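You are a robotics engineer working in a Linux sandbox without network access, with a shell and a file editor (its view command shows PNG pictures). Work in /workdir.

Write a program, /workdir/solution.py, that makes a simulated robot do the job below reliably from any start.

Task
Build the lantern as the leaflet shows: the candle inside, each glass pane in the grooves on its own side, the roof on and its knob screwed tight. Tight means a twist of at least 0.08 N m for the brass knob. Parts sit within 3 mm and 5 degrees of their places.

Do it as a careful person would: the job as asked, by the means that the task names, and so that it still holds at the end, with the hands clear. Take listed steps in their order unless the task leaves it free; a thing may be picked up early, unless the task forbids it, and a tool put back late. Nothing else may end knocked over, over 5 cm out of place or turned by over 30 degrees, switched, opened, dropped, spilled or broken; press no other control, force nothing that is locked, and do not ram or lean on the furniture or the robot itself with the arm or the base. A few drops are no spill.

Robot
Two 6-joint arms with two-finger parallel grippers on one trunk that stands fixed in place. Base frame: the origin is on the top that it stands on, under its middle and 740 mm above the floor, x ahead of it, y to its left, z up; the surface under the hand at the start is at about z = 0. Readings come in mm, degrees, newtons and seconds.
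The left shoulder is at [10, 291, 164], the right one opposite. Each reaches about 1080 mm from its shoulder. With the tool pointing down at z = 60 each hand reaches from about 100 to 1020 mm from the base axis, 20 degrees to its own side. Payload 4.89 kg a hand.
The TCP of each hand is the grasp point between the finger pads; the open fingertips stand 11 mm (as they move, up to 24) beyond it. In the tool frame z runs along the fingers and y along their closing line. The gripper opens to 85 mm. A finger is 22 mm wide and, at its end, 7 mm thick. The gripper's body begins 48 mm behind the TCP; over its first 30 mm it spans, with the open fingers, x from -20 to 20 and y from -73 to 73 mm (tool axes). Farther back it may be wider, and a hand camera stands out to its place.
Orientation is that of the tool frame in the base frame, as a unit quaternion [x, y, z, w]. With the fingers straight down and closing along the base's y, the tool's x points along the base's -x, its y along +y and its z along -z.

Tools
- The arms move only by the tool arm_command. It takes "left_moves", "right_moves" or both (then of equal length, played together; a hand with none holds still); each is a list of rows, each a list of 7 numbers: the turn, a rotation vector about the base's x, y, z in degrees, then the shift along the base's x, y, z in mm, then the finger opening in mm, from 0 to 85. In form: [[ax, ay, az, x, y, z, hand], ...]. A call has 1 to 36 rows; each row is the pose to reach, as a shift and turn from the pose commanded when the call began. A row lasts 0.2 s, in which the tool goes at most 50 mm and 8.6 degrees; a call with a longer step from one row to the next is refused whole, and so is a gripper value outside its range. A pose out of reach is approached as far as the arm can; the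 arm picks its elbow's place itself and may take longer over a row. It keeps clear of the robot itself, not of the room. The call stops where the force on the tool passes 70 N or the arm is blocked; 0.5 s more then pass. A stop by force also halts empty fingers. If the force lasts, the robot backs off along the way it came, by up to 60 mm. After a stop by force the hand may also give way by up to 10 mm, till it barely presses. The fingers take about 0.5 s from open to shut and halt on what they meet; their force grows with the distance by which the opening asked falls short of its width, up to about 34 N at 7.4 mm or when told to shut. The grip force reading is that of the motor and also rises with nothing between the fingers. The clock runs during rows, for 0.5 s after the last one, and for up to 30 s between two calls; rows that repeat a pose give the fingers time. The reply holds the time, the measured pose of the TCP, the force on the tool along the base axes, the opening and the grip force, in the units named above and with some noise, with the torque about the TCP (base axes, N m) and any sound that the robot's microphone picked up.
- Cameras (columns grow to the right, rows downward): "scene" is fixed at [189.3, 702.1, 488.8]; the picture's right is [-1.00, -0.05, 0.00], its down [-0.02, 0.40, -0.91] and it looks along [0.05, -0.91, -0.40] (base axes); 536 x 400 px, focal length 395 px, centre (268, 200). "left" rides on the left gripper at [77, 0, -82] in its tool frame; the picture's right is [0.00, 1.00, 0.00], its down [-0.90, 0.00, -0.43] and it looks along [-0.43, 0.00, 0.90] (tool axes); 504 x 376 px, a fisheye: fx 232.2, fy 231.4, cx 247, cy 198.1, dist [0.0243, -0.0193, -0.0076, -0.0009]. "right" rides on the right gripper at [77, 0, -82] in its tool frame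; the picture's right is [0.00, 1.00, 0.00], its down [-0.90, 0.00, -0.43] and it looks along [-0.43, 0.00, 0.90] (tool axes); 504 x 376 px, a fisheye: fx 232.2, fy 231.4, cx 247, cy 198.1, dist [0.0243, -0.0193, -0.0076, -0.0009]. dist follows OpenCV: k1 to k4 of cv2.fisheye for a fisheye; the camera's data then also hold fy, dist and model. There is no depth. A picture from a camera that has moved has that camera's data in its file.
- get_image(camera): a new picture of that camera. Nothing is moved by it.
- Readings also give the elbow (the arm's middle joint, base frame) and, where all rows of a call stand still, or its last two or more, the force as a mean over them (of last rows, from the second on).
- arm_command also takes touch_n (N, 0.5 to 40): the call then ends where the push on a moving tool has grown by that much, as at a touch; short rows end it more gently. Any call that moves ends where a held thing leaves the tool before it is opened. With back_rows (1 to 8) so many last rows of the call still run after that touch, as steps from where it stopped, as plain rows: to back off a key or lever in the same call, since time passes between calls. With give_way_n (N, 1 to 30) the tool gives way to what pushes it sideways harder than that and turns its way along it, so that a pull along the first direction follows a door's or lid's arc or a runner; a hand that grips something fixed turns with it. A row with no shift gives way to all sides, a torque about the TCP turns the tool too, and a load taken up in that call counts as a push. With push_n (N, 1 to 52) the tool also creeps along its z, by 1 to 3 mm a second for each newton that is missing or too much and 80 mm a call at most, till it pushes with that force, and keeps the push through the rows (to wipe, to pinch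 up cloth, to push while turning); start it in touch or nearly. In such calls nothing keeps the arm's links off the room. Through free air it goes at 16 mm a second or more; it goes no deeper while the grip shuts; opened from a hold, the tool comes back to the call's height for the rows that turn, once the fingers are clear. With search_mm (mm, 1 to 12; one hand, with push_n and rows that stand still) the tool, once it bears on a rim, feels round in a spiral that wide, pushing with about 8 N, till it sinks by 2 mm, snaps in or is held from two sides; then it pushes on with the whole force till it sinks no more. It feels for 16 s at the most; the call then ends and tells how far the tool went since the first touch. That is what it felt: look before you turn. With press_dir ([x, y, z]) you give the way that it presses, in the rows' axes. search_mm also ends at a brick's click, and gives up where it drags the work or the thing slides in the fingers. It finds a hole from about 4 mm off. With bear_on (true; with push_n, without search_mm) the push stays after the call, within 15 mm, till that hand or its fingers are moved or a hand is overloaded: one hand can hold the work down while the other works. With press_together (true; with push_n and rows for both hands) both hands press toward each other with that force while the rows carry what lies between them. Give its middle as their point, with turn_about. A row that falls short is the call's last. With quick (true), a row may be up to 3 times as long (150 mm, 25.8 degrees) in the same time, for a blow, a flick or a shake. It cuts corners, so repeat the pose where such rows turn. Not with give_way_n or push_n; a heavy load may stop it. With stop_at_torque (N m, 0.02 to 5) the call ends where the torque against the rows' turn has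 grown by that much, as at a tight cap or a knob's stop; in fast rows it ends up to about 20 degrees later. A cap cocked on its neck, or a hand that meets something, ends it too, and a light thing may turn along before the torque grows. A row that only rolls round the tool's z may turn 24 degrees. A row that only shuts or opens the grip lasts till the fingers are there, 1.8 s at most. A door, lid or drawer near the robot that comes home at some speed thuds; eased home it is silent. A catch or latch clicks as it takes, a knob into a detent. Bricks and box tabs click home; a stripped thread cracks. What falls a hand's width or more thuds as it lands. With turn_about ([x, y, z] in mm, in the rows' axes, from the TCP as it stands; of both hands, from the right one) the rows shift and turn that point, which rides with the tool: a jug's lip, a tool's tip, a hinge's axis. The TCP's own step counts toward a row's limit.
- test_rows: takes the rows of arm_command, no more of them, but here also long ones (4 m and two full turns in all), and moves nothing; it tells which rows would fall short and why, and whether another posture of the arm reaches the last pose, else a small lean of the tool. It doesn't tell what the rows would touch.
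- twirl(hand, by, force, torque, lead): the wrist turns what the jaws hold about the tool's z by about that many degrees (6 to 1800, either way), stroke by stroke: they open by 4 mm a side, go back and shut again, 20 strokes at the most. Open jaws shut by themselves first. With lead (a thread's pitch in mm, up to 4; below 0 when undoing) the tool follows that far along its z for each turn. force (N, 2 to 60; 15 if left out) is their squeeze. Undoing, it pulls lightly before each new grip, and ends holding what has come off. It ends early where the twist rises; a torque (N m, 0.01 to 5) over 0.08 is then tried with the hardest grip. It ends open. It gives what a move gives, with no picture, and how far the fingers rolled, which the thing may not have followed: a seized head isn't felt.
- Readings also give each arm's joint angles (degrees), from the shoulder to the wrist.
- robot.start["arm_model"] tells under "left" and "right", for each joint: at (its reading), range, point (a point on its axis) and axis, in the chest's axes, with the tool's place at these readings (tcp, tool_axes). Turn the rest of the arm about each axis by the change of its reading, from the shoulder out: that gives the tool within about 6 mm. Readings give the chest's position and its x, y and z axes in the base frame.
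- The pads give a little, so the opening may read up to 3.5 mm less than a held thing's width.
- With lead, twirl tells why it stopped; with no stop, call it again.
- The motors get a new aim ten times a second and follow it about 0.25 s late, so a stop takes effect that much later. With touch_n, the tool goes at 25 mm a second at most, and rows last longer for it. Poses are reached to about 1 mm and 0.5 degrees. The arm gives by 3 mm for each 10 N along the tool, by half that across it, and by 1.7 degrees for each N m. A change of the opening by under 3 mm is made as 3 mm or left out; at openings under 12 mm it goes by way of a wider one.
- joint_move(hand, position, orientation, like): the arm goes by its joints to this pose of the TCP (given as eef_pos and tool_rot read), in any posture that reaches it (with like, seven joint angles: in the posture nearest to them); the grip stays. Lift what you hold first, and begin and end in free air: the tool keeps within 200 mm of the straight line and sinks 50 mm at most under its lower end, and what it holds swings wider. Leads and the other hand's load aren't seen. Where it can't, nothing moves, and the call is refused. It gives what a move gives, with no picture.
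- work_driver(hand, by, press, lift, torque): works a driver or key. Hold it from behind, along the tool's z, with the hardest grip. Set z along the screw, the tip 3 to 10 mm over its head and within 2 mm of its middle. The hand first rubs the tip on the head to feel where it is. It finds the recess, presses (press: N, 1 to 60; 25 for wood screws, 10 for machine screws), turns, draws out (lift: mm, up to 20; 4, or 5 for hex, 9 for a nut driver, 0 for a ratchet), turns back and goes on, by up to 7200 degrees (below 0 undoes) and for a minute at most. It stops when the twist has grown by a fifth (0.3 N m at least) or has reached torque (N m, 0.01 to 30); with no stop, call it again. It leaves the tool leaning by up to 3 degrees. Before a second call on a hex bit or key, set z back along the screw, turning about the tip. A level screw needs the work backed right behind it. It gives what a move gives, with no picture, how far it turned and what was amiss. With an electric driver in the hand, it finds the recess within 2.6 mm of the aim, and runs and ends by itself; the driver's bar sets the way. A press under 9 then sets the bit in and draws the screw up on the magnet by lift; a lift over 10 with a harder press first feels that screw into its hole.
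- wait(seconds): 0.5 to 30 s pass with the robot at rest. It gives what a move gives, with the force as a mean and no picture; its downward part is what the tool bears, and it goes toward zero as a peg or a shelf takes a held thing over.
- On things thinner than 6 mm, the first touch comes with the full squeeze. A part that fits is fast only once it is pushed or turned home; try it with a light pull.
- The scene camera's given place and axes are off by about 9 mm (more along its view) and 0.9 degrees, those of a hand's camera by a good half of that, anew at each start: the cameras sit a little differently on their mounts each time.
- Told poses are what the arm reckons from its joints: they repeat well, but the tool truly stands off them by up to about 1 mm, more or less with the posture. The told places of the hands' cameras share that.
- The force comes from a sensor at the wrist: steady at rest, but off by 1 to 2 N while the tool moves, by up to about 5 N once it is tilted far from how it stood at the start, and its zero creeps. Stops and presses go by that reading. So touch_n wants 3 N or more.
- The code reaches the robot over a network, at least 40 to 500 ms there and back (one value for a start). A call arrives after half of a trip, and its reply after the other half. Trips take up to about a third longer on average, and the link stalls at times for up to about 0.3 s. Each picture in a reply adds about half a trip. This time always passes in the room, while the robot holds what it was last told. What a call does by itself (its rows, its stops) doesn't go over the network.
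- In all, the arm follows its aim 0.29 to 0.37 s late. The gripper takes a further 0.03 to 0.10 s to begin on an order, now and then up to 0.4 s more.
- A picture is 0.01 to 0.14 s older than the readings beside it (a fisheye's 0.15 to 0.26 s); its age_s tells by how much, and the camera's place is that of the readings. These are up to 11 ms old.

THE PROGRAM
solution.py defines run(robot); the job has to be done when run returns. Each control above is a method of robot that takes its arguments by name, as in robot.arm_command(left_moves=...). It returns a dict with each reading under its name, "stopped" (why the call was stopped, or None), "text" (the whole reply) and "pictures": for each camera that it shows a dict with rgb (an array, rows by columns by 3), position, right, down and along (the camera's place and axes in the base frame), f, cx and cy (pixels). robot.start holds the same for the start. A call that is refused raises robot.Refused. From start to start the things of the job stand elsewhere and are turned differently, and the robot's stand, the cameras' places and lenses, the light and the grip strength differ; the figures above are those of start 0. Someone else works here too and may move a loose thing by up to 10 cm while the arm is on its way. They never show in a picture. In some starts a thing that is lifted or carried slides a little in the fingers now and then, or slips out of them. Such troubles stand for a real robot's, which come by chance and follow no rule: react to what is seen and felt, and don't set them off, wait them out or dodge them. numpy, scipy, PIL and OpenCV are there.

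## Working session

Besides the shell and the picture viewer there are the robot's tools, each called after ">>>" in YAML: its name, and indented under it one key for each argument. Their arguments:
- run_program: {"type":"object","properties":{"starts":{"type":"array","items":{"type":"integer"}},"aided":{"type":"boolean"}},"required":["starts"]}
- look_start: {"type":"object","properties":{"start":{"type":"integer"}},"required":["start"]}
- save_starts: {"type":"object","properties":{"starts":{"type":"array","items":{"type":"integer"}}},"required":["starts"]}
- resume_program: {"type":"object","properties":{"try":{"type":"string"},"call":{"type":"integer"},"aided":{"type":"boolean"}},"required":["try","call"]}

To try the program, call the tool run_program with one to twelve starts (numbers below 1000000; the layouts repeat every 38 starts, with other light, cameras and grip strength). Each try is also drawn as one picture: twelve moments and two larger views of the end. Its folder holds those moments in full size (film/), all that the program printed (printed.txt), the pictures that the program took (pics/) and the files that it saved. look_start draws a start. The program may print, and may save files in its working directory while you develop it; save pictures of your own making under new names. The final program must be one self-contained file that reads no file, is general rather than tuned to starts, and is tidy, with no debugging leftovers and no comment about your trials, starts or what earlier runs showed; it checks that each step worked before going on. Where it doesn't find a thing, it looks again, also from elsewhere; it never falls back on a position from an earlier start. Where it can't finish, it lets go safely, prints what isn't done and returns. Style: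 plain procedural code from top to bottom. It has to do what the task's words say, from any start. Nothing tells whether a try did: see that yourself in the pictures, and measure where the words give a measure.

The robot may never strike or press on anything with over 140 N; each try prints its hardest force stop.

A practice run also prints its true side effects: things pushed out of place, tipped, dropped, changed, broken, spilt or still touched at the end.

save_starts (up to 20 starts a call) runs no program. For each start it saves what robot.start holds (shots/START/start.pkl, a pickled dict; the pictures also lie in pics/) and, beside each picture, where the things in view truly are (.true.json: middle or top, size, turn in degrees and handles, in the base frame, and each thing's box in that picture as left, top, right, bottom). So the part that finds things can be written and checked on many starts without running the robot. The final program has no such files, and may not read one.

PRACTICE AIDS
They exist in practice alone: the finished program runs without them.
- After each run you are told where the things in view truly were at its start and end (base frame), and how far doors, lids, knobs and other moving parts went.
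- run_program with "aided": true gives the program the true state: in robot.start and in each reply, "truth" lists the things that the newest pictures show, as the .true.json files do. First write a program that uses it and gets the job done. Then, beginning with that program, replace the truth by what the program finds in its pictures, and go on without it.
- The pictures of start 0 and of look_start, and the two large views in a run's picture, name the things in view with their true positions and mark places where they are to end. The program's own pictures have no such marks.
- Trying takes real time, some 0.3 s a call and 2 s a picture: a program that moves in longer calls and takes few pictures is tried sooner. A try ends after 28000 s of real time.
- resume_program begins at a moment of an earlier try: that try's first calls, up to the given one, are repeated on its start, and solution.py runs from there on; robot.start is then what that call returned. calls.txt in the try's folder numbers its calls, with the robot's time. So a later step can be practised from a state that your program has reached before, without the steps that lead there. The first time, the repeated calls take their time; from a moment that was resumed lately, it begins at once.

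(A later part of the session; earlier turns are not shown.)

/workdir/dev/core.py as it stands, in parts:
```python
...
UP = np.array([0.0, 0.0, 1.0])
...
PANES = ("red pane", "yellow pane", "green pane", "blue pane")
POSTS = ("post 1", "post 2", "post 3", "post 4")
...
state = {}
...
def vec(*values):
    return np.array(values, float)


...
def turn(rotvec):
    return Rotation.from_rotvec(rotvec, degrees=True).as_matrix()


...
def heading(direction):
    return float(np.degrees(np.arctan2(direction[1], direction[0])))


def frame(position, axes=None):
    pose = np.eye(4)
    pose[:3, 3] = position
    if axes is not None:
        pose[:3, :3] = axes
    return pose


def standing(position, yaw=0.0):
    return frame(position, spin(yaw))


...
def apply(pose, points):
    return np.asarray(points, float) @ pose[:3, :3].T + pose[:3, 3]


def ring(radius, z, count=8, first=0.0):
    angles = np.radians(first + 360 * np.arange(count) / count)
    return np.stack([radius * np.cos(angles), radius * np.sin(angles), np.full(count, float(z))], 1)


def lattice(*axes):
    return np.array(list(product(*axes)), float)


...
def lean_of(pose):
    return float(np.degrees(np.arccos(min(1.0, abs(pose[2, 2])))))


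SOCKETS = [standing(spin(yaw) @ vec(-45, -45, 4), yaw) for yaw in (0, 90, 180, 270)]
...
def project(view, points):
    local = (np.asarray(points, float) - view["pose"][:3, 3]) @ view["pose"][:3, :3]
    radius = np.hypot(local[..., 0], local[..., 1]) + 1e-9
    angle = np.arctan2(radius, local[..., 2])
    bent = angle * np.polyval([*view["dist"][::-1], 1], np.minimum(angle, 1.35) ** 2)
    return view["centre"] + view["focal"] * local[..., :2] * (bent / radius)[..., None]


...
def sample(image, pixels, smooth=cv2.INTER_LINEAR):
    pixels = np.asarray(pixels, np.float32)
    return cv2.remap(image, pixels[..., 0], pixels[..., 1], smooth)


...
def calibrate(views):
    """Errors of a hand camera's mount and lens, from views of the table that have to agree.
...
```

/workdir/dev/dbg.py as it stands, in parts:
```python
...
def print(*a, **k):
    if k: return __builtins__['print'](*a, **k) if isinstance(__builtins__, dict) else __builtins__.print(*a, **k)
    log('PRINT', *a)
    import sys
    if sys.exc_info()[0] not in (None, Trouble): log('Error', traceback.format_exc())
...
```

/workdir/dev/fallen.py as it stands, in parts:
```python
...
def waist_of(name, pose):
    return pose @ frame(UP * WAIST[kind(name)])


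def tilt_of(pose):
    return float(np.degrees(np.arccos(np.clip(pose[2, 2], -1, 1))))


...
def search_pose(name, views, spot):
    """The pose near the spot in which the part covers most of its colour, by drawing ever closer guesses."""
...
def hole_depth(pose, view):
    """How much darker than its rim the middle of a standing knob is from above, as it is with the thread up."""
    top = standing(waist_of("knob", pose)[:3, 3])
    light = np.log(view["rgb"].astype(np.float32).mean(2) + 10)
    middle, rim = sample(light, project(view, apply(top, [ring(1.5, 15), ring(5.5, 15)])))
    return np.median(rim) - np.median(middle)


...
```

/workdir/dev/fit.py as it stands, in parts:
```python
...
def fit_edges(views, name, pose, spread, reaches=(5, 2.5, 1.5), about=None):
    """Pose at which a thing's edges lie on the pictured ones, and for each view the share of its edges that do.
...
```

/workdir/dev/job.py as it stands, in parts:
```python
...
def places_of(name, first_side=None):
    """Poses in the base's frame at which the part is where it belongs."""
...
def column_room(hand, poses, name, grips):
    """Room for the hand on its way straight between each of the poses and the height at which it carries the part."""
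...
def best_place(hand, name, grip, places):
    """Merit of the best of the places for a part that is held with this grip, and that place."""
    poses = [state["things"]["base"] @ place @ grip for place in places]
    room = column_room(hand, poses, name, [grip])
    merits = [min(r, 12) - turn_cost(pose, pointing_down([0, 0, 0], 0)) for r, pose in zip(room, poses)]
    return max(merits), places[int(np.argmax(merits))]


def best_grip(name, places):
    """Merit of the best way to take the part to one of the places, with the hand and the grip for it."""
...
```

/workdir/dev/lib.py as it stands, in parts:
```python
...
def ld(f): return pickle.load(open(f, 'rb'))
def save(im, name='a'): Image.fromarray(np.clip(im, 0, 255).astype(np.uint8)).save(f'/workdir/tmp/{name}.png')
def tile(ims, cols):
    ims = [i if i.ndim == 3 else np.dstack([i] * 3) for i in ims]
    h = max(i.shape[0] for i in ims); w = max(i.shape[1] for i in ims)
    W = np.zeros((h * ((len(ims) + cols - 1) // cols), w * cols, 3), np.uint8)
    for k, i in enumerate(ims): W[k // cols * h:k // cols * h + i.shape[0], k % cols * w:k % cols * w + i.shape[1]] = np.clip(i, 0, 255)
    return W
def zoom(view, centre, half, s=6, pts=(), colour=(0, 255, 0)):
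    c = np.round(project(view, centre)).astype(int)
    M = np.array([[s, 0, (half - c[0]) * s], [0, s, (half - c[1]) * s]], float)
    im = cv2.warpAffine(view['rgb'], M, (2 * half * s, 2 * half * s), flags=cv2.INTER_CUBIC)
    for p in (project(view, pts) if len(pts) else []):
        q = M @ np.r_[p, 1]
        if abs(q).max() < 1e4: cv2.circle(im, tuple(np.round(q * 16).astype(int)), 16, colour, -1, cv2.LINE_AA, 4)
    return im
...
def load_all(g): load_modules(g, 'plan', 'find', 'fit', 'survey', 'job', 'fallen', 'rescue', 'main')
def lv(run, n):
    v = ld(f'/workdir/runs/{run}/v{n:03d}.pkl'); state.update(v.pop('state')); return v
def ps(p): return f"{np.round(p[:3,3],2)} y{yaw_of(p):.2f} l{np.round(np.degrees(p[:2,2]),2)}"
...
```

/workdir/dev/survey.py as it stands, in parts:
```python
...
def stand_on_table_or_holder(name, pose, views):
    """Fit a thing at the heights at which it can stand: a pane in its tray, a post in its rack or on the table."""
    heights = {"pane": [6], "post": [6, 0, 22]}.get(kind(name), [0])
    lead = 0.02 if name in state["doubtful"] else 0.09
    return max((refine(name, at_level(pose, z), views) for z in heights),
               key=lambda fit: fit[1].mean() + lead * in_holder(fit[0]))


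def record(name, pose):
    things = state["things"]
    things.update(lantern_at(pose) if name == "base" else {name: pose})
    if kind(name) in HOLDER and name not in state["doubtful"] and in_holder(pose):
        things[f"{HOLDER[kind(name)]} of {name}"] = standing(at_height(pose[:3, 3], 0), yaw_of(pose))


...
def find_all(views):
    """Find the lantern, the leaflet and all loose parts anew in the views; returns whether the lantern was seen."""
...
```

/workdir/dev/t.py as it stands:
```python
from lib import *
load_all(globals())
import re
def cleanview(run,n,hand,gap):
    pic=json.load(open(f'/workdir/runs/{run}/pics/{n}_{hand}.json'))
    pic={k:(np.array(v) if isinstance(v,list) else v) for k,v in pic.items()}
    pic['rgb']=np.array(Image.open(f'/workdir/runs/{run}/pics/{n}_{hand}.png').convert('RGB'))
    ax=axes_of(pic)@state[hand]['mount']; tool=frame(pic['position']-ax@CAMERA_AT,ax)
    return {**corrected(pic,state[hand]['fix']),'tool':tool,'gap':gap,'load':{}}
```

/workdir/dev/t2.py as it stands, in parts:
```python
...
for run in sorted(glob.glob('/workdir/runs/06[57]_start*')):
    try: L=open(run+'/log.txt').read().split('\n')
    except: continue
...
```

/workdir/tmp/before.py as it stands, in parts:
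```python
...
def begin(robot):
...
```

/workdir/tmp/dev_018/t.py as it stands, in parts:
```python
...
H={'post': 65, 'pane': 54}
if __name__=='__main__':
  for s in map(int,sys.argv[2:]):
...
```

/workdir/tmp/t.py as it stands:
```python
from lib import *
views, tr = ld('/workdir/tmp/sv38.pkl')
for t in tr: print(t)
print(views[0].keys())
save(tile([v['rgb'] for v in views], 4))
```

```bash
cd /workdir/dev; export PYTHONPATH=.:$PYTHONPATH; nproc; cat > t10.py <<'E'
from lib import *
load_all(globals())
import re,os
from multiprocessing import Pool
def ren(d):
    return {(re.sub(r'\b(red|yellow|green|blue)$',r'\1 pane',k)):v for k,v in d.items()}
def one(a):
    d,n,name=a
    s=ld(f'{d}/state{n}.pkl'); s['things']=ren(s['things']); s['built']=ren(s['built']); state.update(s)
    name=list(ren({name:0}))[0]
    try:
        m,h,g=best_grip(name,places_of(name))
    except Exception as e: return f'{d} {n} ERR {e!r}'
    r=column_room(h,[state['things'][name]@g],name,[g])[0]; pm=best_place(h,name,g,places_of(name))[0]
    return f"{os.path.basename(d)} {n} {name} merit {m:.1f} room {r:.1f} place {pm:.1f} lean {lean_of(g):.0f} {h} failed {len(state['failed grips'])}"
C=[]
for d in sorted(glob.glob('/workdir/runs/0[4-6][0-9]_start*')):
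    if not os.path.exists(d+'/log.txt'): continue
    L=open(d+'/log.txt').read().splitlines()
    for a,b in zip(L,L[1:]):
        m=re.match(r'\[(\d+)\] TAKE (.*) cpu',a); p=re.search(r'plan .* (-?[\d.]+) (left|right)',b)
        if m and p and float(p[1])<3 and os.path.exists(f'{d}/state{m[1]}.pkl'): C.append((d,m[1],m[2]))
with Pool(4) as P:
    for r in P.map(one,C): print(r)
E
python t10.py 2>&1 | cut -c1-130
```

```text
2
040_start110 68 candle merit 2.8 room 31.5 place 8.8 lean 15 right failed 0
040_start113 412 roof merit -5.5 room 7.0 place 12.0 lean 15 right failed 0
040_start114 400 roof merit -6.9 room -4.5 place 11.9 lean 0 left failed 0
040_start116 332 green pane merit -9.9 room 2.6 place 12.0 lean 28 right failed 0
040_start119 444 knob merit -1.6 room 6.1 place 9.3 lean 15 left failed 0
040_start121 517 knob merit -1.8 room 21.1 place 8.8 lean 28 left failed 0
044_start33 848 green pane merit -13.2 room -0.8 place 11.5 lean 28 right failed 0
044_start33 1194 blue pane merit -13.3 room -12.7 place 11.8 lean 0 left failed 0
044_start7 283 post 3 merit 2.8 room 2.9 place 11.1 lean 0 left failed 0
047_start127 336 green pane merit -1.8 room 35.4 place 11.7 lean 28 left failed 0
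047_start127 469 knob merit -3.9 room 11.4 place 6.9 lean 28 left failed 0
047_start128 387 green pane merit -4.6 room 9.4 place 12.0 lean 28 right failed 0
047_start128 469 roof merit 1.9 room 13.4 place 11.7 lean 15 right failed 0
047_start132 425 roof merit -0.5 room 5.7 place 11.7 lean 15 right failed 0
050_start141 457 knob merit -1.6 room 18.8 place 9.0 lean 28 right failed 0
050_start142 467 knob merit -2.3 room 13.0 place 8.4 lean 28 left failed 0
050_start147 372 green pane merit -11.4 room 0.8 place 11.5 lean 28 right failed 0
050_start151 486 roof merit -0.9 room 9.1 place 12.0 lean 15 right failed 0
051_start139 535 roof merit -17.3 room 0.2 place 11.7 lean 28 right failed 1
051_start139 572 roof merit -16.8 room 0.7 place 11.7 lean 28 right failed 1
051_start139 609 roof merit -16.9 room 0.6 place 11.7 lean 28 right failed 1
051_start139 646 roof merit -16.9 room 0.7 place 11.7 lean 28 right failed 1
051_start139 683 roof merit -16.7 room 0.8 place 11.7 lean 28 right failed 1
051_start139 720 roof merit -16.6 room 1.0 place 11.7 lean 28 right failed 1
051_start139 757 roof merit -17.3 room 0.3 place 11.7 lean 28 right failed 1
051_start139 794 roof merit -17.3 room 0.3 place 11.7 lean 28 right failed 1
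051_start139 831 roof merit -16.8 room 0.8 place 11.7 lean 28 right failed 1
051_start139 868 roof merit -16.2 room 1.3 place 11.7 lean 28 right failed 1
051_start139 905 roof merit -17.2 room 0.3 place 11.7 lean 28 right failed 1
051_start148 68 candle merit 2.8 room 31.5 place 8.8 lean 15 right failed 0
051_start152 407 roof merit -6.3 room -3.9 place 11.9 lean 0 left failed 0
051_start154 333 green pane merit -10.6 room 1.9 place 12.0 lean 28 right failed 0
052_start157 475 knob merit -2.7 room 5.2 place 9.3 lean 15 left failed 0
052_start159 499 knob merit -1.5 room 22.2 place 8.9 lean 28 left failed 0
052_start165 335 green pane merit -1.8 room 37.1 place 11.7 lean 28 left failed 0
052_start165 450 knob merit -3.9 room 11.7 place 6.9 lean 28 left failed 0
055_start170 428 roof merit -2.6 room 3.6 place 11.7 lean 15 right failed 0
055_start179 446 knob merit -1.6 room 18.0 place 9.0 lean 28 right failed 0
056_start180 467 knob merit -2.3 room 13.3 place 8.4 lean 28 left failed 0
056_start185 334 green pane merit -13.4 room -1.2 place 11.5 lean 28 right failed 0
056_start186 68 candle merit 2.8 room 31.5 place 8.9 lean 15 right failed 0
056_start189 542 roof merit -5.3 room 7.1 place 12.0 lean 15 right failed 0
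056_start190 405 roof merit -6.2 room -3.8 place 11.9 lean 0 left failed 0
059_start192 344 green pane merit -9.6 room 2.9 place 12.0 lean 28 right failed 0
059_start195 462 knob merit -1.6 room 6.2 place 9.3 lean 15 left failed 0
059_start197 441 knob merit -1.7 room 21.7 place 8.8 lean 28 left failed 0
060_start203 349 green pane merit -1.8 room 36.6 place 11.7 lean 28 left failed 0
060_start203 548 knob merit -3.4 room 11.9 place 6.9 lean 28 left failed 0
060_start204 351 green pane merit -5.4 room 8.7 place 12.0 lean 28 right failed 0
060_start204 432 roof merit 1.9 room 14.6 place 11.7 lean 15 right failed 0
060_start208 415 roof merit -1.8 room 4.4 place 11.7 lean 15 right failed 0
060_start208 479 roof merit -7.4 room 1.0 place 11.7 lean 15 right failed 0
061_start217 469 knob merit -1.6 room 18.6 place 9.0 lean 28 right failed 0
061_start218 497 knob merit -2.3 room 14.0 place 8.4 lean 28 left failed 0
061_start223 387 green pane merit -11.5 room 0.7 place 11.5 lean 28 right failed 0
061_start224 68 candle merit 2.8 room 31.5 place 8.9 lean 15 right failed 0
062_start227 685 roof merit -5.5 room 14.6 place 11.8 lean 28 right failed 0
062_start228 1022 roof merit -4.2 room -4.0 place 11.9 lean 0 left failed 0
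062_start229 787 knob merit -11.0 room 2.3 place 8.6 lean 28 right failed 0
062_start230 495 green pane merit -10.5 room 3.3 place 12.0 lean 28 right failed 0
062_start233 718 knob merit -0.0 room 7.7 place 9.3 lean 15 left failed 0
065_start235 449 knob merit -1.8 room 21.3 place 8.9 lean 28 left failed 0
065_start241 346 green pane merit -1.8 room 36.8 place 11.7 lean 28 left failed 0
065_start241 481 knob merit -3.3 room 12.1 place 6.9 lean 28 left failed 0
065_start242 356 green pane merit -4.9 room 9.2 place 12.0 lean 28 right failed 0
065_start242 439 roof merit 1.9 room 13.5 place 11.7 lean 15 right failed 0
067_start306 355 green pane merit -10.1 room 2.4 place 12.0 lean 28 right failed 0
067_start311 467 knob merit -1.8 room 20.6 place 8.9 lean 28 left failed 0
```

```bash
cd /workdir/runs; for f in 0[3-6]*_start*/log.txt; do awk -v f=${f%/log.txt} '/TAKE/{t=$3" "$4} /  plan /{p=$(NF-2)" "$NF} /PUT/{t=t" PUT"} /PRINT.*left the tool/{match($0,/row [0-9]+/); print f, t, "lean", p, substr($0,RSTART,RLENGTH)}' $f; done | sed 's/ cpu//' | column -c 200
```

```text
bash: column: command not found
```

```bash
cd /workdir/runs; for f in 0[3-6]*_start*/log.txt; do awk -v f=${f%/log.txt} '/TAKE/{t=$3" "$4} /  plan /{p=$(NF-2)" "$NF} /PUT/{t=t" PUT"} /PRINT.*left the tool/{match($0,/row [0-9]+/); print f, t, "lean", p, substr($0,RSTART,RLENGTH)}' $f; done | sed 's/ cpu//' | paste - - - | cut -c1-200; echo; for f in 0[5-6]*_start*/log.txt; do awk '/TAKE knob/{t=1} t&&/  plan knob/{print $NF; t=0}' $f; done | sort | uniq -c
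```

```text
035_start31 post 2 lean right 0 row 18	035_start31 post 2 lean right 0 row 7	039_start12 yellow lean right 0 row 14
039_start12 yellow lean right 0 row 19	039_start12 green lean right 0 row 3	039_start31 post 4 PUT lean right 0 row 11
040_start115 post 4 PUT lean left 0 row 15	040_start117 knob PUT lean right 0 row 5	040_start117 knob PUT lean right 0 row 3
040_start117 knob lean left 0 row 6	040_start118 roof PUT lean left 0 row 4	040_start121 roof PUT lean left 0 row 4
042_start20 knob lean right 0 row 5	044_start33 green lean right 28 row 8	044_start7 red lean left 0 row 11
044_start7 red lean left 0 row 4	044_start7 yellow lean right 0 row 5	044_start7 yellow lean right 0 row 4
047_start122 roof lean left 0 row 6	047_start131 post 4 PUT lean left 0 row 18	051_start139 post 4 PUT lean left 0 row 15
052_start139 roof PUT lean right 15 row 4	055_start168 roof PUT lean right 0 row 4	055_start174 knob PUT lean right 0 row 5
055_start177 post 3 PUT lean left 0 row 4	059_start196 knob PUT lean right 0 row 1	060_start203 roof PUT lean left 0 row 4
060_start208 roof PUT lean right 15 row 6	061_start213 post 4 PUT lean left 0 row 15	061_start216 roof lean right 0 row 6
062_start232 blue lean right 0 row 13	062_start232 blue lean right 0 row 4	065_start236 roof PUT lean left 0 row 4
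065_start237 post 3 PUT lean left 0 row 8		

     95 0
     13 15
     14 28
```

```bash
cd /workdir/dev; export PYTHONPATH=.:$PYTHONPATH; cat > t11.py <<'E'
exec(open('t.py').read())
import os
run='069_start316'
start=ld('/workdir/shots/0/start.pkl')
class R: start=start
begin(R)
fs=sorted([os.path.basename(f)[:-4].split('_') for f in glob.glob(f'/workdir/runs/{run}/pics/*.png')],key=lambda a:int(a[0]))
fs=[f for f in fs if f[0]!='000']
print(fs[:10])
for h,part in (('left',fs[:5]),('right',fs[5:10])):
    fix,m=calibrate([cleanview(run,n,hh,85) for n,hh in part]); state[h]['fix']=fix; print(h,fix,m)
state['things']={}
state['built']={'candle':standing(22*UP),**dict(zip(POSTS,SOCKETS))}
views=[cleanview(run,n,h,85) for n,h in fs[:18]]
b=state['built']; state['built']={}
find_all(views); print({k:ps(v) for k,v in state['things'].items()})
state['first side']=0
state['built']={**b,**{p:places_of(p)[0] for p in PANES},'roof':standing(125*UP)}
record('base',state['things']['base'])
views=[cleanview(run,n,h,85) for n,h in fs if 528<=int(n)<=559]
print(find_all(views), ps(state['things']['base']), state['things'].get('knob'))
state['handled']={'knob'}; state['doubtful']={'knob'}
pickle.dump({k:v for k,v in state.items() if k not in ('robot','reply')},open(f'/workdir/runs/{run}/state560.pkl','wb'))
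E
ls ../shots | head -3; python t11.py; grep -E "search knob" ../runs/0[4-6]*/log.txt | awk -F'[][]' '{n=split($4,a,","); if(n>3)print}' | sed 's/..\/runs\///; s/\/log.txt//' | cut -c1-170
```

```text
0
1
10
[['007', 'left'], ['011', 'left'], ['015', 'left'], ['019', 'left'], ['023', 'left'], ['028', 'right'], ['032', 'right'], ['036', 'right'], ['040', 'right'], ['044', 'right']]
left [ 2.8   1.66 -2.14  0.04 -0.41 -0.04  0.13  0.6   0.16 -0.11  0.09 -0.06] 444
right [-5.07  1.07  8.58 -0.68  0.04  0.1   0.14  0.6  -0.43 -0.24  0.26 -0.21] 641
{'leaflet': '[628.  47. 133.] y-98.00 l[-45.9    6.45]', 'base': '[186.83 -64.63   0.  ] y7.71 l[0. 0.]', 'roof': '[ 271.7  -325.54    0.  ] y12.17 l[0. 0.]', 'red pane': '[231.54 165.94   6.  ] y115.47 l[1.86 0.88]', 'tray of red pane': '[231.54 165.94   0.  ] y115.47 l[0. 0.]', 'yellow pane': '[388.72 175.57   6.  ] y106.80 l[-1.66 -0.46]', 'tray of yellow pane': '[388.72 175.57   0.  ] y106.80 l[0. 0.]', 'green pane': '[183.26 269.95   6.  ] y115.58 l[1.37 0.65]', 'tray of green pane': '[183.26 269.95   0.  ] y115.58 l[0. 0.]', 'blue pane': '[421.93  68.82   6.  ] y106.81 l[2.25 0.75]', 'tray of blue pane': '[421.93  68.82   0.  ] y106.81 l[0. 0.]', 'post 4': '[ 403.22 -217.82    6.  ] y-13.37 l[0. 0.]', 'rack of post 4': '[ 403.22 -217.82    0.  ] y-13.37 l[ 0. -0.]', 'post 3': '[ 426.46 -124.38    6.  ] y-12.88 l[0. 0.]', 'rack of post 3': '[ 426.46 -124.38    0.  ] y-12.88 l[ 0. -0.]', 'post 2': '[437.53 -77.9    6.  ] y-14.71 l[0. 0.]', 'rack of post 2': '[437.53 -77.9    0.  ] y-14.71 l[ 0. -0.]', 'post 1': '[ 415.03 -171.08    6.  ] y-14.71 l[0. 0.]', 'rack of post 1': '[ 415.03 -171.08    0.  ] y-14.71 l[ 0. -0.]', 'candle': '[ 112.74 -191.07    0.  ] y0.00 l[0. 0.]', 'knob': '[  83.49 -128.55    0.  ] y0.00 l[0. 0.]'}
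True [186.69 -64.04   0.  ] y7.52 l[0. 0.] [[  1.     0.     0.    85.81]
 [  0.     1.     0.   -92.63]
 [  0.     0.     1.     0.  ]
 [  0.     0.     0.     1.  ]]
040_start117:[519]   search knob [90, 91, 92, 93, 94] [395.8 121.2  12.7] tilt 87.2 | err [-0.1  1.4 -0.4] yaw 0.0 tilt 180
040_start117:[585]   search knob [104, 105, 106, 107, 108] [376.5 105.4  14.7] tilt 52.9 | err [-0.8  1.3  0.2] yaw 0.0 tilt 180
040_start117:[648]   search knob [117, 118, 119, 120, 121] [371.  124.9  10.6] tilt 178.7 | err [ 0.1 -0.1  0.1] yaw 0.0 tilt 180
040_start117:[721]   search knob [133, 134, 135, 136, 137] [372.3 124.8  11.2] tilt 172.2 | err [ 0.6 -0.4  0.7] yaw 0.0 tilt 180
040_start117:[784]   search knob [146, 147, 148, 149, 150] [348.7 125.1  11.6] tilt 166.4 | err [ 0.2 -0.1  1. ] yaw 0.0 tilt 180
040_start117:[846]   search knob [159, 160, 161, 162, 163] [342.7 129.4  12.6] tilt 98.8 | err [-0.2 -1.8  0. ] yaw 0.0 tilt 180
040_start117:[909]   search knob [172, 173, 174, 175, 176] [324.6 139.4  11.4] tilt 169.8 | err [ 0.4 -0.1  0.8] yaw 0.0 tilt 180
041_start2:[107]   search knob [23, 24, 25, 26] [ 286.8 -116.8   10.8] tilt 176.5 | err [0.8 0.3 0.3] yaw 0.0 tilt 180
041_start5:[113]   search knob [23, 24, 25, 26, 27] [368.3 288.3  12.7] tilt 89.1 | err [ 0.7  1.4 -0.3] yaw 0.0 tilt 90
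041_start5:[147]   search knob [29, 30, 31, 32, 33] [460.2 282.5  12.4] tilt 88.8 | err [ 0.1 -2.  -0.6] yaw 0.0 tilt 180
041_start5:[205]   search knob [39, 40, 41, 42, 43] [368.2 300.6  12.6] tilt 84.8 | err [-0.6  1.9 -0.6] yaw 0.0 tilt 180
041_start5:[238]   search knob [45, 46, 47, 48, 49] [398.8 299.8  12.5] tilt 91.9 | err [ 1.   0.1 -0.5] yaw 0.0 tilt 90
041_start5:[272]   search knob [51, 52, 53, 54, 55] [465.9 266.8  13. ] tilt 126.8 | err [ 0.8  0.2 -0.5] yaw 0.0 tilt 127
041_start5:[305]   search knob [57, 58, 59, 60, 61] [368.3 304.6  11.2] tilt 172.7 | err [0.1 0.3 0.6] yaw 0.0 tilt 180
041_start9:[110]   search knob [23, 24, 25, 26, 27] [ 62.6 -17.4  12.2] tilt 159.8 | err [0.1 1.3 1.5] yaw 0.0 tilt 59
042_start1:[146]   search knob [30, 31, 32, 33, 34, 35] [318.8 -40.6  12.5] tilt 86.1 | err [ 0.3  0.8 -0.6] yaw 0.0 tilt 90
042_start1:[213]   search knob [44, 45, 46, 47, 48, 49] [283.6 -10.7  12.4] tilt 90.2 | err [ 0.   0.7 -0.6] yaw 0.0 tilt 90
042_start1:[285]   search knob [58, 59, 60, 61, 62, 63] [440.  161.1  12.6] tilt 154.6 | err [-0.9 -0.4  1.9] yaw 0.0 tilt 0
042_start1:[356]   search knob [72, 73, 74, 75, 76, 77] [380.1  49.6  12.5] tilt 89.0 | err [ 0.1 -0.9 -0.6] yaw 0.0 tilt 90
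042_start1:[429]   search knob [86, 87, 88, 89, 90, 91] [440.3 159.4  12.7] tilt 154.0 | err [-0.5 -1.4  1.9] yaw 0.0 tilt 0
042_start1:[501]   search knob [100, 101, 102, 103, 104, 105] [408.4 129.8  12.4] tilt 91.0 | err [ 0.1  0.6 -0.5] yaw 0.0 tilt 90
042_start1:[572]   search knob [114, 115, 116, 117, 118, 119] [439.6 160.8  12.7] tilt 152.5 | err [-1.5  0.1  1.9] yaw 0.0 tilt 0
042_start1:[643]   search knob [128, 129, 130, 131, 132, 133] [379.   50.1  12.4] tilt 90.5 | err [ 0.  -1.4 -0.6] yaw 0.0 tilt 90
042_start20:[146]   search knob [30, 31, 32, 33, 34, 35] [ 490.5 -147.8   11. ] tilt 174.7 | err [-0.5 -0.   0.5] yaw 0.0 tilt 180
042_start20:[219]   search knob [44, 45, 46, 47, 48, 49] [259.3 149.   13.5] tilt 60.2 | err [-0.7 -1.2 -0.7] yaw 0.0 tilt 59
042_start20:[291]   search knob [58, 59, 60, 61, 62, 63] [260.4  80.9  12.9] tilt 150.1 | err [-0.5 -1.   2. ] yaw 0.0 tilt 0
042_start20:[362]   search knob [72, 73, 74, 75, 76, 77] [260.9 160.6  12.7] tilt 87.9 | err [ 0.7  0.3 -0.4] yaw 0.0 tilt 90
042_start20:[426]   search knob [85, 86, 87, 88, 89, 90] [266.  153.9  12.6] tilt 91.1 | err [ 0.7  0.7 -0.4] yaw 0.0 tilt 90
042_start20:[497]   search knob [99, 100, 101, 102, 103, 104] [260.4 159.4  12.3] tilt 65.7 | err [ 1.3  1.6 -1.7] yaw 0.0 tilt 0
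042_start20:[562]   search knob [113, 114, 115, 116, 117, 118] [338.8 222.1  13. ] tilt 149.3 | err [-1.5  0.   2.2] yaw 0.0 tilt 0
042_start20:[629]   search knob [126, 127, 128, 129, 130, 131] [257.2  76.1  13. ] tilt 62.2 | err [ 0.7  0.7 -1.1] yaw 0.0 tilt 59
042_start4:[146]   search knob [30, 31, 32, 33, 34, 35] [ 266.  -153.4   12.5] tilt 92.0 | err [-0.4 -0.9 -0.5] yaw 0.0 tilt 90
042_start4:[221]   search knob [44, 45, 46, 47, 48, 49] [356.6  71.   12.6] tilt 64.1 | err [-0.7 -0.2 -1.5] yaw 0.0 tilt 59
042_start4:[297]   search knob [58, 59, 60, 61, 62, 63] [351.5  68.6  12.8] tilt 152.2 | err [-0.6  0.   2. ] yaw 0.0 tilt 0
042_start4:[368]   search knob [72, 73, 74, 75, 76, 77] [ 260.  -338.6   12.5] tilt 86.2 | err [ 1.  -1.1 -0.6] yaw 0.0 tilt 90
042_start4:[439]   search knob [86, 87, 88, 89, 90, 91] [290.6 157.2  12.6] tilt 155.1 | err [-0.3  0.7  1.9] yaw 0.0 tilt 0
042_start4:[510]   search knob [100, 101, 102, 103, 104, 105] [318.6  50.   12.6] tilt 84.5 | err [ 0.7 -0.5 -0.7] yaw 0.0 tilt 90
042_start4:[582]   search knob [114, 115, 116, 117, 118, 119] [290.5 158.3  12.8] tilt 152.2 | err [-0.6  0.7  2. ] yaw 0.0 tilt 0
042_start4:[654]   search knob [128, 129, 130, 131, 132, 133] [ 259.8 -339.3   12.4] tilt 91.5 | err [-0.2 -1.8 -0.5] yaw 0.0 tilt 90
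042_start6:[147]   search knob [30, 31, 32, 33, 34, 35] [238.2   4.1  34. ] tilt 95.0 | err [-0.6 -0.7 -0.8] yaw 0.0 tilt 90
042_start6:[219]   search knob [44, 45, 46, 47, 48, 49] [379.7 341.5  12.7] tilt 153.6 | err [-1.3  0.1  1.9] yaw 0.0 tilt 0
042_start6:[291]   search knob [58, 59, 60, 61, 62, 63] [ 323.3 -146.4   12.6] tilt 64.0 | err [ 1.4  0.3 -1.5] yaw 0.0 tilt 59
042_start6:[366]   search knob [72, 73, 74, 75, 76, 77] [408.7 159.9  12.8] tilt 150.1 | err [-0.4  0.4  2. ] yaw 0.0 tilt 0
042_start6:[441]   search knob [86, 87, 88, 89, 90, 91] [ 379.6 -308.7   12.6] tilt 94.5 | err [ 0.4 -0.5 -0.2] yaw 0.0 tilt 90
042_start6:[511]   search knob [100, 101, 102, 103, 104, 105] [ 291.9 -340.6   13. ] tilt 149.1 | err [-0.3  1.   2.2] yaw 0.0 tilt 0
042_start6:[586]   search knob [114, 115, 116, 117, 118, 119] [418.8 194.4  12.7] tilt 82.0 | err [ 0.6 -1.1 -0.6] yaw 0.0 tilt 90
042_start6:[657]   search knob [128, 129, 130, 131, 132, 133] [ 321.  -141.9   12.7] tilt 154.3 | err [ 0.3 -0.8  1.9] yaw 0.0 tilt 0
042_start8:[147]   search knob [30, 31, 32, 33, 34, 35] [364.6 -41.7  12.5] tilt 64.6 | err [-0.5 -0.6 -1.5] yaw 0.0 tilt 59
042_start8:[218]   search knob [44, 45, 46, 47, 48, 49] [380.1  39.7  12.6] tilt 155.0 | err [-0.9  0.1  1.9] yaw 0.0 tilt 0
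042_start8:[289]   search knob [58, 59, 60, 61, 62, 63] [444.3   5.3  12.5] tilt 88.0 | err [ 1.   1.1 -0.6] yaw 0.0 tilt 90
042_start8:[361]   search knob [72, 73, 74, 75, 76, 77] [380.7 -50.1  12.8] tilt 152.5 | err [-0.3  0.5  2. ] yaw 0.0 tilt 0
042_start8:[434]   search knob [86, 87, 88, 89, 90, 91] [ 440.2 -100.7   12.6] tilt 93.6 | err [ 0.9 -0.5 -0.3] yaw 0.0 tilt 90
042_start8:[509]   search knob [100, 101, 102, 103, 104, 105] [382.  -50.3  12.8] tilt 151.7 | err [-1.1  1.1  2. ] yaw 0.0 tilt 0
042_start8:[580]   search knob [114, 115, 116, 117, 118, 119] [440.4  10.5  12.4] tilt 90.2 | err [ 1.2  1.3 -0.6] yaw 0.0 tilt 90
042_start8:[652]   search knob [128, 129, 130, 131, 132, 133] [381.4 -19.9  12.6] tilt 154.9 | err [-0.5  0.6  1.8] yaw 0.0 tilt 0
044_start33:[1915]   search knob [374, 375, 376, 377, 378, 379] [429.4 125.5  11. ] tilt 174.2 | err [-0.9  0.6  0.5] yaw 0.0 tilt 180
044_start33:[1987]   search knob [388, 389, 390, 391, 392, 393] [323.3  34.6  13.2] tilt 62.1 | err [ 1.  -0.9 -1. ] yaw 0.0 tilt 59
044_start33:[2058]   search knob [402, 403, 404, 405, 406, 407] [379.7  10.6  15.6] tilt 0.9 | err [-0.3  0.6  0.1] yaw 0.0 tilt 0
055_start174:[534]   search knob [91, 92, 93, 94, 95, 96] [523.8 239.3  10.5] tilt 179.6 | err [-0.2  0.3  0. ] yaw 0.0 tilt 180
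055_start174:[607]   search knob [105, 106, 107, 108, 109, 110] [375.8 -26.1  12.3] tilt 65.7 | err [-0.8 -0.7 -1.7] yaw 0.0 tilt 59
055_start174:[680]   search knob [119, 120, 121, 122, 123, 124] [440.2  39.4  12.3] tilt 65.8 | err [ 1.5 -0.4 -1.7] yaw 0.0 tilt 0
055_start174:[747]   search knob [133, 134, 135, 136, 137, 138] [440.1 132.6  11.9] tilt 162.3 | err [-0.3 -1.   1.3] yaw 0.0 tilt 0
059_start196:[564]   search knob [94, 95, 96, 97, 98, 99] [380.2 201.3  12.6] tilt 153.7 | err [-0.8  0.8  1.8] yaw 0.0 tilt 0
062_start229:[1255]   search knob [178, 179, 180, 181, 182] [313.7 -44.7  12.5] tilt 89.4 | err [ 0.5  0.3 -0.5] yaw 0.0 tilt 90
062_start229:[1317]   search knob [191, 192, 193, 194, 195] [313.9 -44.8  12.5] tilt 90.7 | err [ 0.7  0.4 -0.5] yaw 0.0 tilt 90
062_start229:[1383]   search knob [204, 205, 206, 207, 208, 209] [313.2 -44.4  12.4] tilt 88.3 | err [-0.1  0.7 -0.6] yaw 0.0 tilt 90
062_start229:[1446]   search knob [218, 219, 220, 221, 222] [313.3 -43.9  12.4] tilt 89.7 | err [ 0.   1.  -0.6] yaw 0.0 tilt 90
062_start229:[1509]   search knob [231, 232, 233, 234, 235] [312.9 -43.7  12.5] tilt 85.6 | err [ 0.5 -0.  -0.7] yaw 0.0 tilt 90
062_start229:[1572]   search knob [244, 245, 246, 247, 248] [312.4 -43.3  12.4] tilt 90.4 | err [-0.   0.3 -0.6] yaw 0.0 tilt 90
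062_start229:[1635]   search knob [257, 258, 259, 260, 261] [312.1 -43.1  12.6] tilt 84.9 | err [-0.3  0.5 -0.6] yaw 0.0 tilt 90
062_start229:[1698]   search knob [270, 271, 272, 273, 274] [311.6 -42.8  12.5] tilt 90.0 | err [ 0.2  0.6 -0.5] yaw 0.0 tilt 90
062_start229:[1764]   search knob [283, 284, 285, 286, 287, 288] [311.6 -42.6  12.4] tilt 90.5 | err [ 0.2  0.9 -0.6] yaw 0.0 tilt 90
063_start229:[21]   search knob [201, 202, 203, 204, 205] [314.  -44.7  12.5] tilt 88.7 | err [ 0.7  0.4 -0.6] yaw 0.0 tilt 90
063_start229:[78]   search knob [214, 215, 216, 217, 218] [313.8 -44.8  12.5] tilt 88.7 | err [ 0.5  0.3 -0.6] yaw 0.0 tilt 90
063_start229:[135]   search knob [227, 228, 229, 230, 231] [313.9 -44.4  12.5] tilt 89.5 | err [ 0.6  0.6 -0.6] yaw 0.0 tilt 90
063_start229:[192]   search knob [240, 241, 242, 243, 244] [313.8 -44.5  12.5] tilt 89.0 | err [ 0.6  0.6 -0.6] yaw 0.0 tilt 90
063_start229:[249]   search knob [253, 254, 255, 256, 257] [314.  -44.6  12.4] tilt 89.7 | err [ 0.7  0.4 -0.6] yaw 0.0 tilt 90
063_start229:[306]   search knob [266, 267, 268, 269, 270] [313.8 -44.5  12.4] tilt 89.6 | err [ 0.5  0.6 -0.6] yaw 0.0 tilt 90
063_start229:[363]   search knob [279, 280, 281, 282, 283] [313.9 -44.7  12.5] tilt 90.5 | err [ 0.7  0.3 -0.5] yaw 0.0 tilt 90
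063_start229:[420]   search knob [292, 293, 294, 295, 296] [313.7 -44.6  12.5] tilt 89.7 | err [ 0.5  0.6 -0.6] yaw 0.0 tilt 90
063_start229:[477]   search knob [305, 306, 307, 308, 309] [313.6 -44.7  12.6] tilt 90.5 | err [ 0.4  0.4 -0.4] yaw 0.0 tilt 90
063_start229:[534]   search knob [318, 319, 320, 321, 322] [314.  -44.7  12.5] tilt 88.9 | err [ 0.7  0.4 -0.6] yaw 0.0 tilt 90
063_start229:[591]   search knob [331, 332, 333, 334, 335] [313.2 -44.5  12.7] tilt 70.7 | err [ 0.   0.5 -1.1] yaw 0.0 tilt 90
063_start229:[648]   search knob [344, 345, 346, 347, 348] [314.1 -44.7  12.5] tilt 87.0 | err [ 0.8  0.4 -0.6] yaw 0.0 tilt 90
064_start229:[21]   search knob [201, 202, 203, 204, 205] [313.5 -44.9  12.4] tilt 89.6 | err [ 0.4  0.3 -0.6] yaw 0.0 tilt 90
064_start229:[84]   search knob [214, 215, 216, 217, 218] [301.5 -21.8  12.6] tilt 87.9 | err [ 0.   0.4 -0.5] yaw 0.0 tilt 90
064_start229:[146]   search knob [227, 228, 229, 230, 231] [341.2 -26.2  12.5] tilt 92.7 | err [-0.3  0.2 -0.4] yaw 0.0 tilt 90
064_start229:[219]   search knob [240, 241, 242, 243, 244, 245] [380.9  70.   11.2] tilt 171.8 | err [ 0.7 -0.2  0.7] yaw 0.0 tilt 0
064_start229:[285]   search knob [255, 256, 257, 258, 259, 260] [420.9  21.7  13. ] tilt 149.5 | err [-0.2  0.1  2.2] yaw 0.0 tilt 0
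065_start237:[631]   search knob [110, 111, 112, 113, 114, 115] [155.9 -20.7  12.9] tilt 151.1 | err [-0.6 -0.8  2.1] yaw 0.0 tilt 0
068_start306:[62]   search knob [209, 210, 211, 212, 213, 214] [55.5 42.9 12.9] tilt 63.6 | err [ 0.7 -1.3 -1.2] yaw 0.0 tilt 59
068_start306:[131]   search knob [223, 224, 225, 226, 227, 228] [92.6 20.1 12.4] tilt 65.4 | err [-1.5 -0.8 -1.7] yaw 0.0 tilt 59
068_start306:[203]   search knob [237, 238, 239, 240, 241, 242] [ 320.3 -338.5   12.8] tilt 152.7 | err [-0.5 -0.4  2. ] yaw 0.0 tilt 0
```

```bash
cd /workdir/dev; export PYTHONPATH=.:$PYTHONPATH; cat > kn2.py <<'E'
exec(open('t.py').read())
import os
from multiprocessing import Pool
def ren(d): return {(re.sub(r'\b(red|yellow|green|blue)$',r'\1 pane',k)):v for k,v in d.items()}
def cases():
    C=[]
    for d in sorted(glob.glob('/workdir/runs/0[4-6][0-9]_start*')):
        if not os.path.exists(d+'/log.txt') or d[-12:-9] in ('063',): continue
        for l in open(d+'/log.txt'):
            m=re.search(r'search knob \[([\d, ]+)\] \[(.*?)\].* tilt (\d+)$',l)
            if m and m[1].count(',')>2: C.append((os.path.basename(d),eval(m[1]),[float(x) for x in m[2].split()],int(m[3])))
    for ns in ((565,569,573,578,583,588),(639,643,647,651,656,662),(712,716,720,724,729,733),(788,792,796,801,806,811),(864,868,872,876,882,887)):
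        C.append(('069_start316',ns,[85,-92,13],-1))
    return C
def one(c):
    run,ns,at,tilt=c
    if tilt<0:
        state.update(ld(f'/workdir/runs/{run}/state560.pkl')); V=[cleanview(run,n,'right',85) for n in ns]
    else:
        V=[lv(run,n) for n in ns]; state['things']=ren(state['things'])
    p=search_pose('knob',V,standing(vec(*at[:2],14)))
    p,sh=fit_edges(V,'knob',p,(3,3,3,5,5,5*(lean_of(p)<40)),(4,2.5,1.5),waist_of('knob',p))
    guess = standing(waist_of('knob', p)[:3, 3], heading(p[:3, 1]) - 90); state['doubtful']={'knob'}
    u,us=stand_on_table_or_holder('knob',guess,V)
    return dict(run=run,ns=ns,tilt=tilt,pose=p,shares=sh,up=u,ups=us,things=dict(state['things']),V=[{k:v[k] for k in ('rgb','pose','focal','centre','dist','tool','gap','load')} for v in V])
if __name__=='__main__':
    with Pool(2) as P: R=P.map(one,cases())
    pickle.dump(R,open('/workdir/tmp/knobs.pkl','wb'))
    for r in sorted(R,key=lambda r:r['tilt']): print(r['run'],r['ns'][0],r['tilt'],f"fit {tilt_of(r['pose']):.0f} q{r['shares'].mean():.2f} up q{r['ups'].mean():.2f} hole {np.median([hole_depth(r['pose'],v) for v in r['V']]):.2f}")
E
time python kn2.py 2>&1 | paste - - | cut -c1-170
```

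```text
069_start316 565 -1 fit 136 q0.60 up q0.51 hole -0.16	069_start316 639 -1 fit 139 q0.53 up q0.50 hole -0.15
069_start316 712 -1 fit 132 q0.54 up q0.58 hole -0.10	069_start316 788 -1 fit 141 q0.48 up q0.49 hole -0.14
069_start316 864 -1 fit 136 q0.48 up q0.49 hole -0.17	042_start1 58 0 fit 156 q0.78 up q0.75 hole -0.00
042_start1 86 0 fit 153 q0.73 up q0.73 hole -0.03	042_start1 114 0 fit 151 q0.74 up q0.72 hole 0.01
042_start20 58 0 fit 154 q0.72 up q0.78 hole -0.03	042_start20 99 0 fit 58 q0.40 up q0.38 hole -0.02
042_start20 113 0 fit 153 q0.62 up q0.79 hole -0.03	042_start4 58 0 fit 156 q0.72 up q0.75 hole 0.00
042_start4 86 0 fit 156 q0.72 up q0.74 hole -0.02	042_start4 114 0 fit 155 q0.73 up q0.71 hole -0.03
042_start6 44 0 fit 155 q0.67 up q0.84 hole -0.02	042_start6 72 0 fit 150 q0.72 up q0.72 hole -0.03
042_start6 100 0 fit 149 q0.72 up q0.79 hole -0.05	042_start6 128 0 fit 156 q0.70 up q0.83 hole 0.05
042_start8 44 0 fit 156 q0.67 up q0.64 hole 0.01	042_start8 72 0 fit 155 q0.72 up q0.77 hole -0.02
042_start8 100 0 fit 152 q0.70 up q0.73 hole -0.02	042_start8 128 0 fit 152 q0.69 up q0.68 hole -0.01
044_start33 402 0 fit 149 q0.70 up q0.81 hole 0.02	055_start174 119 0 fit 63 q0.36 up q0.35 hole -0.01
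055_start174 133 0 fit 160 q0.76 up q0.66 hole 0.02	059_start196 94 0 fit 157 q0.66 up q0.64 hole -0.02
064_start229 240 0 fit 173 q0.44 up q0.36 hole -0.00	064_start229 255 0 fit 151 q0.65 up q0.75 hole 0.00
065_start237 110 0 fit 154 q0.73 up q0.85 hole 0.09	068_start306 237 0 fit 153 q0.76 up q0.75 hole -0.03
041_start9 23 59 fit 64 q0.32 up q0.15 hole 0.02	042_start20 44 59 fit 62 q0.72 up q0.46 hole -0.05
042_start20 126 59 fit 60 q0.73 up q0.43 hole 0.03	042_start4 44 59 fit 63 q0.70 up q0.47 hole -0.08
042_start6 58 59 fit 66 q0.74 up q0.49 hole -0.03	042_start8 30 59 fit 64 q0.64 up q0.45 hole -0.02
044_start33 388 59 fit 60 q0.66 up q0.52 hole -0.04	055_start174 105 59 fit 63 q0.66 up q0.45 hole -0.02
068_start306 209 59 fit 65 q0.64 up q0.50 hole 0.00	068_start306 223 59 fit 64 q0.65 up q0.45 hole -0.04
041_start5 23 90 fit 91 q0.68 up q0.42 hole -0.04	041_start5 45 90 fit 93 q0.69 up q0.39 hole 0.04
042_start1 30 90 fit 85 q0.63 up q0.39 hole 0.03	042_start1 44 90 fit 91 q0.63 up q0.37 hole -0.02
042_start1 72 90 fit 89 q0.59 up q0.45 hole -0.03	042_start1 100 90 fit 95 q0.67 up q0.41 hole -0.03
042_start1 128 90 fit 95 q0.65 up q0.44 hole -0.03	042_start20 72 90 fit 85 q0.72 up q0.40 hole 0.04
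042_start20 85 90 fit 95 q0.68 up q0.46 hole -0.00	042_start4 30 90 fit 96 q0.66 up q0.39 hole 0.04
042_start4 72 90 fit 91 q0.65 up q0.39 hole -0.03	042_start4 100 90 fit 88 q0.58 up q0.39 hole -0.01
042_start4 128 90 fit 94 q0.68 up q0.41 hole -0.01	042_start6 30 90 fit 21 q0.25 up q0.30 hole -0.07
042_start6 86 90 fit 93 q0.70 up q0.40 hole -0.03	042_start6 114 90 fit 82 q0.63 up q0.34 hole -0.04
042_start8 58 90 fit 93 q0.63 up q0.40 hole -0.03	042_start8 86 90 fit 96 q0.65 up q0.46 hole -0.03
042_start8 114 90 fit 93 q0.62 up q0.45 hole -0.04	062_start229 178 90 fit 89 q0.55 up q0.48 hole -0.04
062_start229 191 90 fit 93 q0.59 up q0.52 hole 0.01	062_start229 204 90 fit 89 q0.61 up q0.46 hole -0.04
062_start229 218 90 fit 89 q0.63 up q0.55 hole -0.08	062_start229 231 90 fit 90 q0.52 up q0.50 hole -0.08
062_start229 244 90 fit 92 q0.55 up q0.47 hole -0.06	062_start229 257 90 fit 86 q0.48 up q0.44 hole -0.07
062_start229 270 90 fit 92 q0.50 up q0.40 hole -0.08	062_start229 283 90 fit 92 q0.61 up q0.34 hole -0.06
064_start229 201 90 fit 88 q0.53 up q0.49 hole -0.08	064_start229 214 90 fit 90 q0.58 up q0.46 hole -0.01
064_start229 227 90 fit 96 q0.61 up q0.45 hole -0.05	041_start5 51 127 fit 125 q0.65 up q0.52 hole 0.24
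040_start117 90 180 fit 175 q0.63 up q0.59 hole 1.00	040_start117 104 180 fit 174 q0.56 up q0.55 hole 1.07
040_start117 117 180 fit 172 q0.69 up q0.58 hole 1.01	040_start117 133 180 fit 176 q0.64 up q0.59 hole 1.12
040_start117 146 180 fit 177 q0.63 up q0.54 hole 1.12	040_start117 159 180 fit 177 q0.66 up q0.47 hole 0.87
040_start117 172 180 fit 177 q0.51 up q0.49 hole 0.78	041_start2 23 180 fit 176 q0.66 up q0.60 hole 1.17
041_start5 29 180 fit 177 q0.68 up q0.61 hole 1.30	041_start5 39 180 fit 177 q0.72 up q0.63 hole 1.31
041_start5 57 180 fit 177 q0.73 up q0.59 hole 1.18	042_start20 30 180 fit 175 q0.62 up q0.55 hole 1.36
044_start33 374 180 fit 177 q0.64 up q0.56 hole 1.31	055_start174 91 180 fit 178 q0.69 up q0.52 hole 1.17
real	2m31.996s
user	4m51.886s
sys	0m4.210s
```

```bash
cd /workdir/dev; export PYTHONPATH=.:$PYTHONPATH; cat > kn3.py <<'E'
exec(open('t.py').read())
R=ld('/workdir/tmp/knobs.pkl')
def thread_up(pose, views):
    waist = waist_of("knob", pose)[:3, 3]
    turns = [turn([x, y, 0]) for x, y in lattice(range(-64, 65, 4), range(-64, 65, 4)) if np.hypot(x, y) < 66]
    ends = np.array([apply(frame(waist, axes), [ring(radius, 15) for radius in (1.5, 5.5)]) for axes in turns])
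    total, count = 0, 0.5
    for view in views:
        light = np.log(view["rgb"].astype(np.float32).mean(2) + 10)
        middle, rim = np.median(sample(light, project(view, ends.reshape(-1, 8, 3))), 1).reshape(-1, 2).T
        toward = view["pose"][:3, 3] - waist
        facing = np.array(turns)[:, :, 2] @ toward > COS * np.linalg.norm(toward)
        total, count = total + facing * (rim - middle), count + facing
    k = np.argmax(total / count)
    return (total / count)[k], turns[k]
for COS in (0.5,0.65):
    out={}
    for r in R:
        d,ax=thread_up(r['pose'],r['V']); out.setdefault(r['tilt'],[]).append(f"{d:.2f}/{180-tilt_of(frame([0,0,0],ax)):.0f}"+(f"/{heading(ax[:,2]):.0f}:{heading(-r['pose'][:3,2]):.0f}" if r['tilt'] in(-1,127) else ''))
    for k in sorted(out): print(COS,k,' '.join(sorted(out[k])))
E
python kn3.py
```

```text
0.5 -1 0.38/131/166:176 0.38/131/171:173 0.38/131/171:176 0.42/127/167:169 0.47/131/166:168
0.5 0 0.16/115 0.17/116 0.17/116 0.17/119 0.18/116 0.19/116 0.20/115 0.20/116 0.20/117 0.20/117 0.20/119 0.22/116 0.22/116 0.22/117 0.22/119 0.23/115 0.23/115 0.23/115 0.23/116 0.23/116 0.23/118 0.24/115 0.25/115 0.26/118 0.27/118
0.5 59 0.19/117 0.21/119 0.23/114 0.28/116 0.29/117 0.30/119 0.34/114 0.35/115 0.36/115 0.41/114
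0.5 90 0.18/117 0.18/123 0.19/116 0.19/128 0.19/139 0.19/140 0.19/148 0.20/117 0.20/122 0.21/151 0.22/119 0.22/124 0.22/132 0.22/148 0.23/115 0.23/116 0.23/117 0.23/135 0.23/148 0.24/140 0.25/132 0.26/128 0.26/132 0.26/135 0.26/137 0.26/148 0.27/126 0.28/118 0.28/137 0.32/137 0.38/146
0.5 127 0.81/132/-24:-18
0.5 180 0.74/176 0.82/176 0.93/180 0.95/180 0.96/180 0.96/180 1.04/180 1.05/180 1.09/176 1.10/174 1.11/174 1.17/176 1.20/180 1.28/176
0.65 -1 0.38/131/166:176 0.38/131/171:173 0.38/131/171:176 0.47/127/167:169 0.47/131/166:168
0.65 0 0.17/116 0.17/116 0.19/122 0.20/116 0.20/119 0.20/123 0.21/114 0.22/117 0.22/119 0.23/115 0.23/115 0.23/116 0.23/116 0.23/118 0.24/114 0.24/115 0.24/115 0.25/114 0.25/115 0.26/116 0.26/116 0.26/118 0.27/118 0.28/114 0.31/115
0.65 59 0.22/120 0.25/124 0.26/118 0.28/116 0.29/117 0.32/123 0.34/114 0.35/115 0.36/115 0.40/120
0.65 90 0.19/133 0.20/128 0.21/119 0.21/124 0.21/151 0.22/117 0.22/122 0.22/128 0.22/148 0.24/116 0.24/122 0.24/140 0.26/120 0.26/148 0.26/148 0.27/116 0.27/126 0.28/116 0.28/123 0.29/127 0.31/115 0.32/129 0.33/147 0.34/116 0.34/120 0.35/116 0.36/116 0.37/116 0.38/146 0.40/116 0.42/120
0.65 127 0.93/131/-35:-18
0.65 180 0.74/176 0.82/176 0.93/180 0.95/180 0.96/180 0.96/180 1.04/180 1.05/180 1.09/176 1.10/174 1.11/174 1.17/176 1.20/180 1.28/176
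```

```bash
cd /workdir/dev; export PYTHONPATH=.:$PYTHONPATH; cat > kn4.py <<'E'
exec(open('t.py').read())
R=ld('/workdir/tmp/knobs.pkl')
sel=[r for r in R if r['tilt']==-1][:3:2]+[r for r in R if r['tilt']==127]+[r for r in R if r['tilt']==0][1::6]
ims=[]
for r in sel:
    c=waist_of('knob',r['pose'])[:3,3]
    row=[cv2.resize(zoom(v,c,int(232*22/np.linalg.norm(v['pose'][:3,3]-c)),8),(150,150)) for v in r['V']]
    ims+=row+[np.zeros((150,150,3))]*(6-len(row))
save(tile(ims,6))
E
python kn4.py
```

```text
(no output)
```

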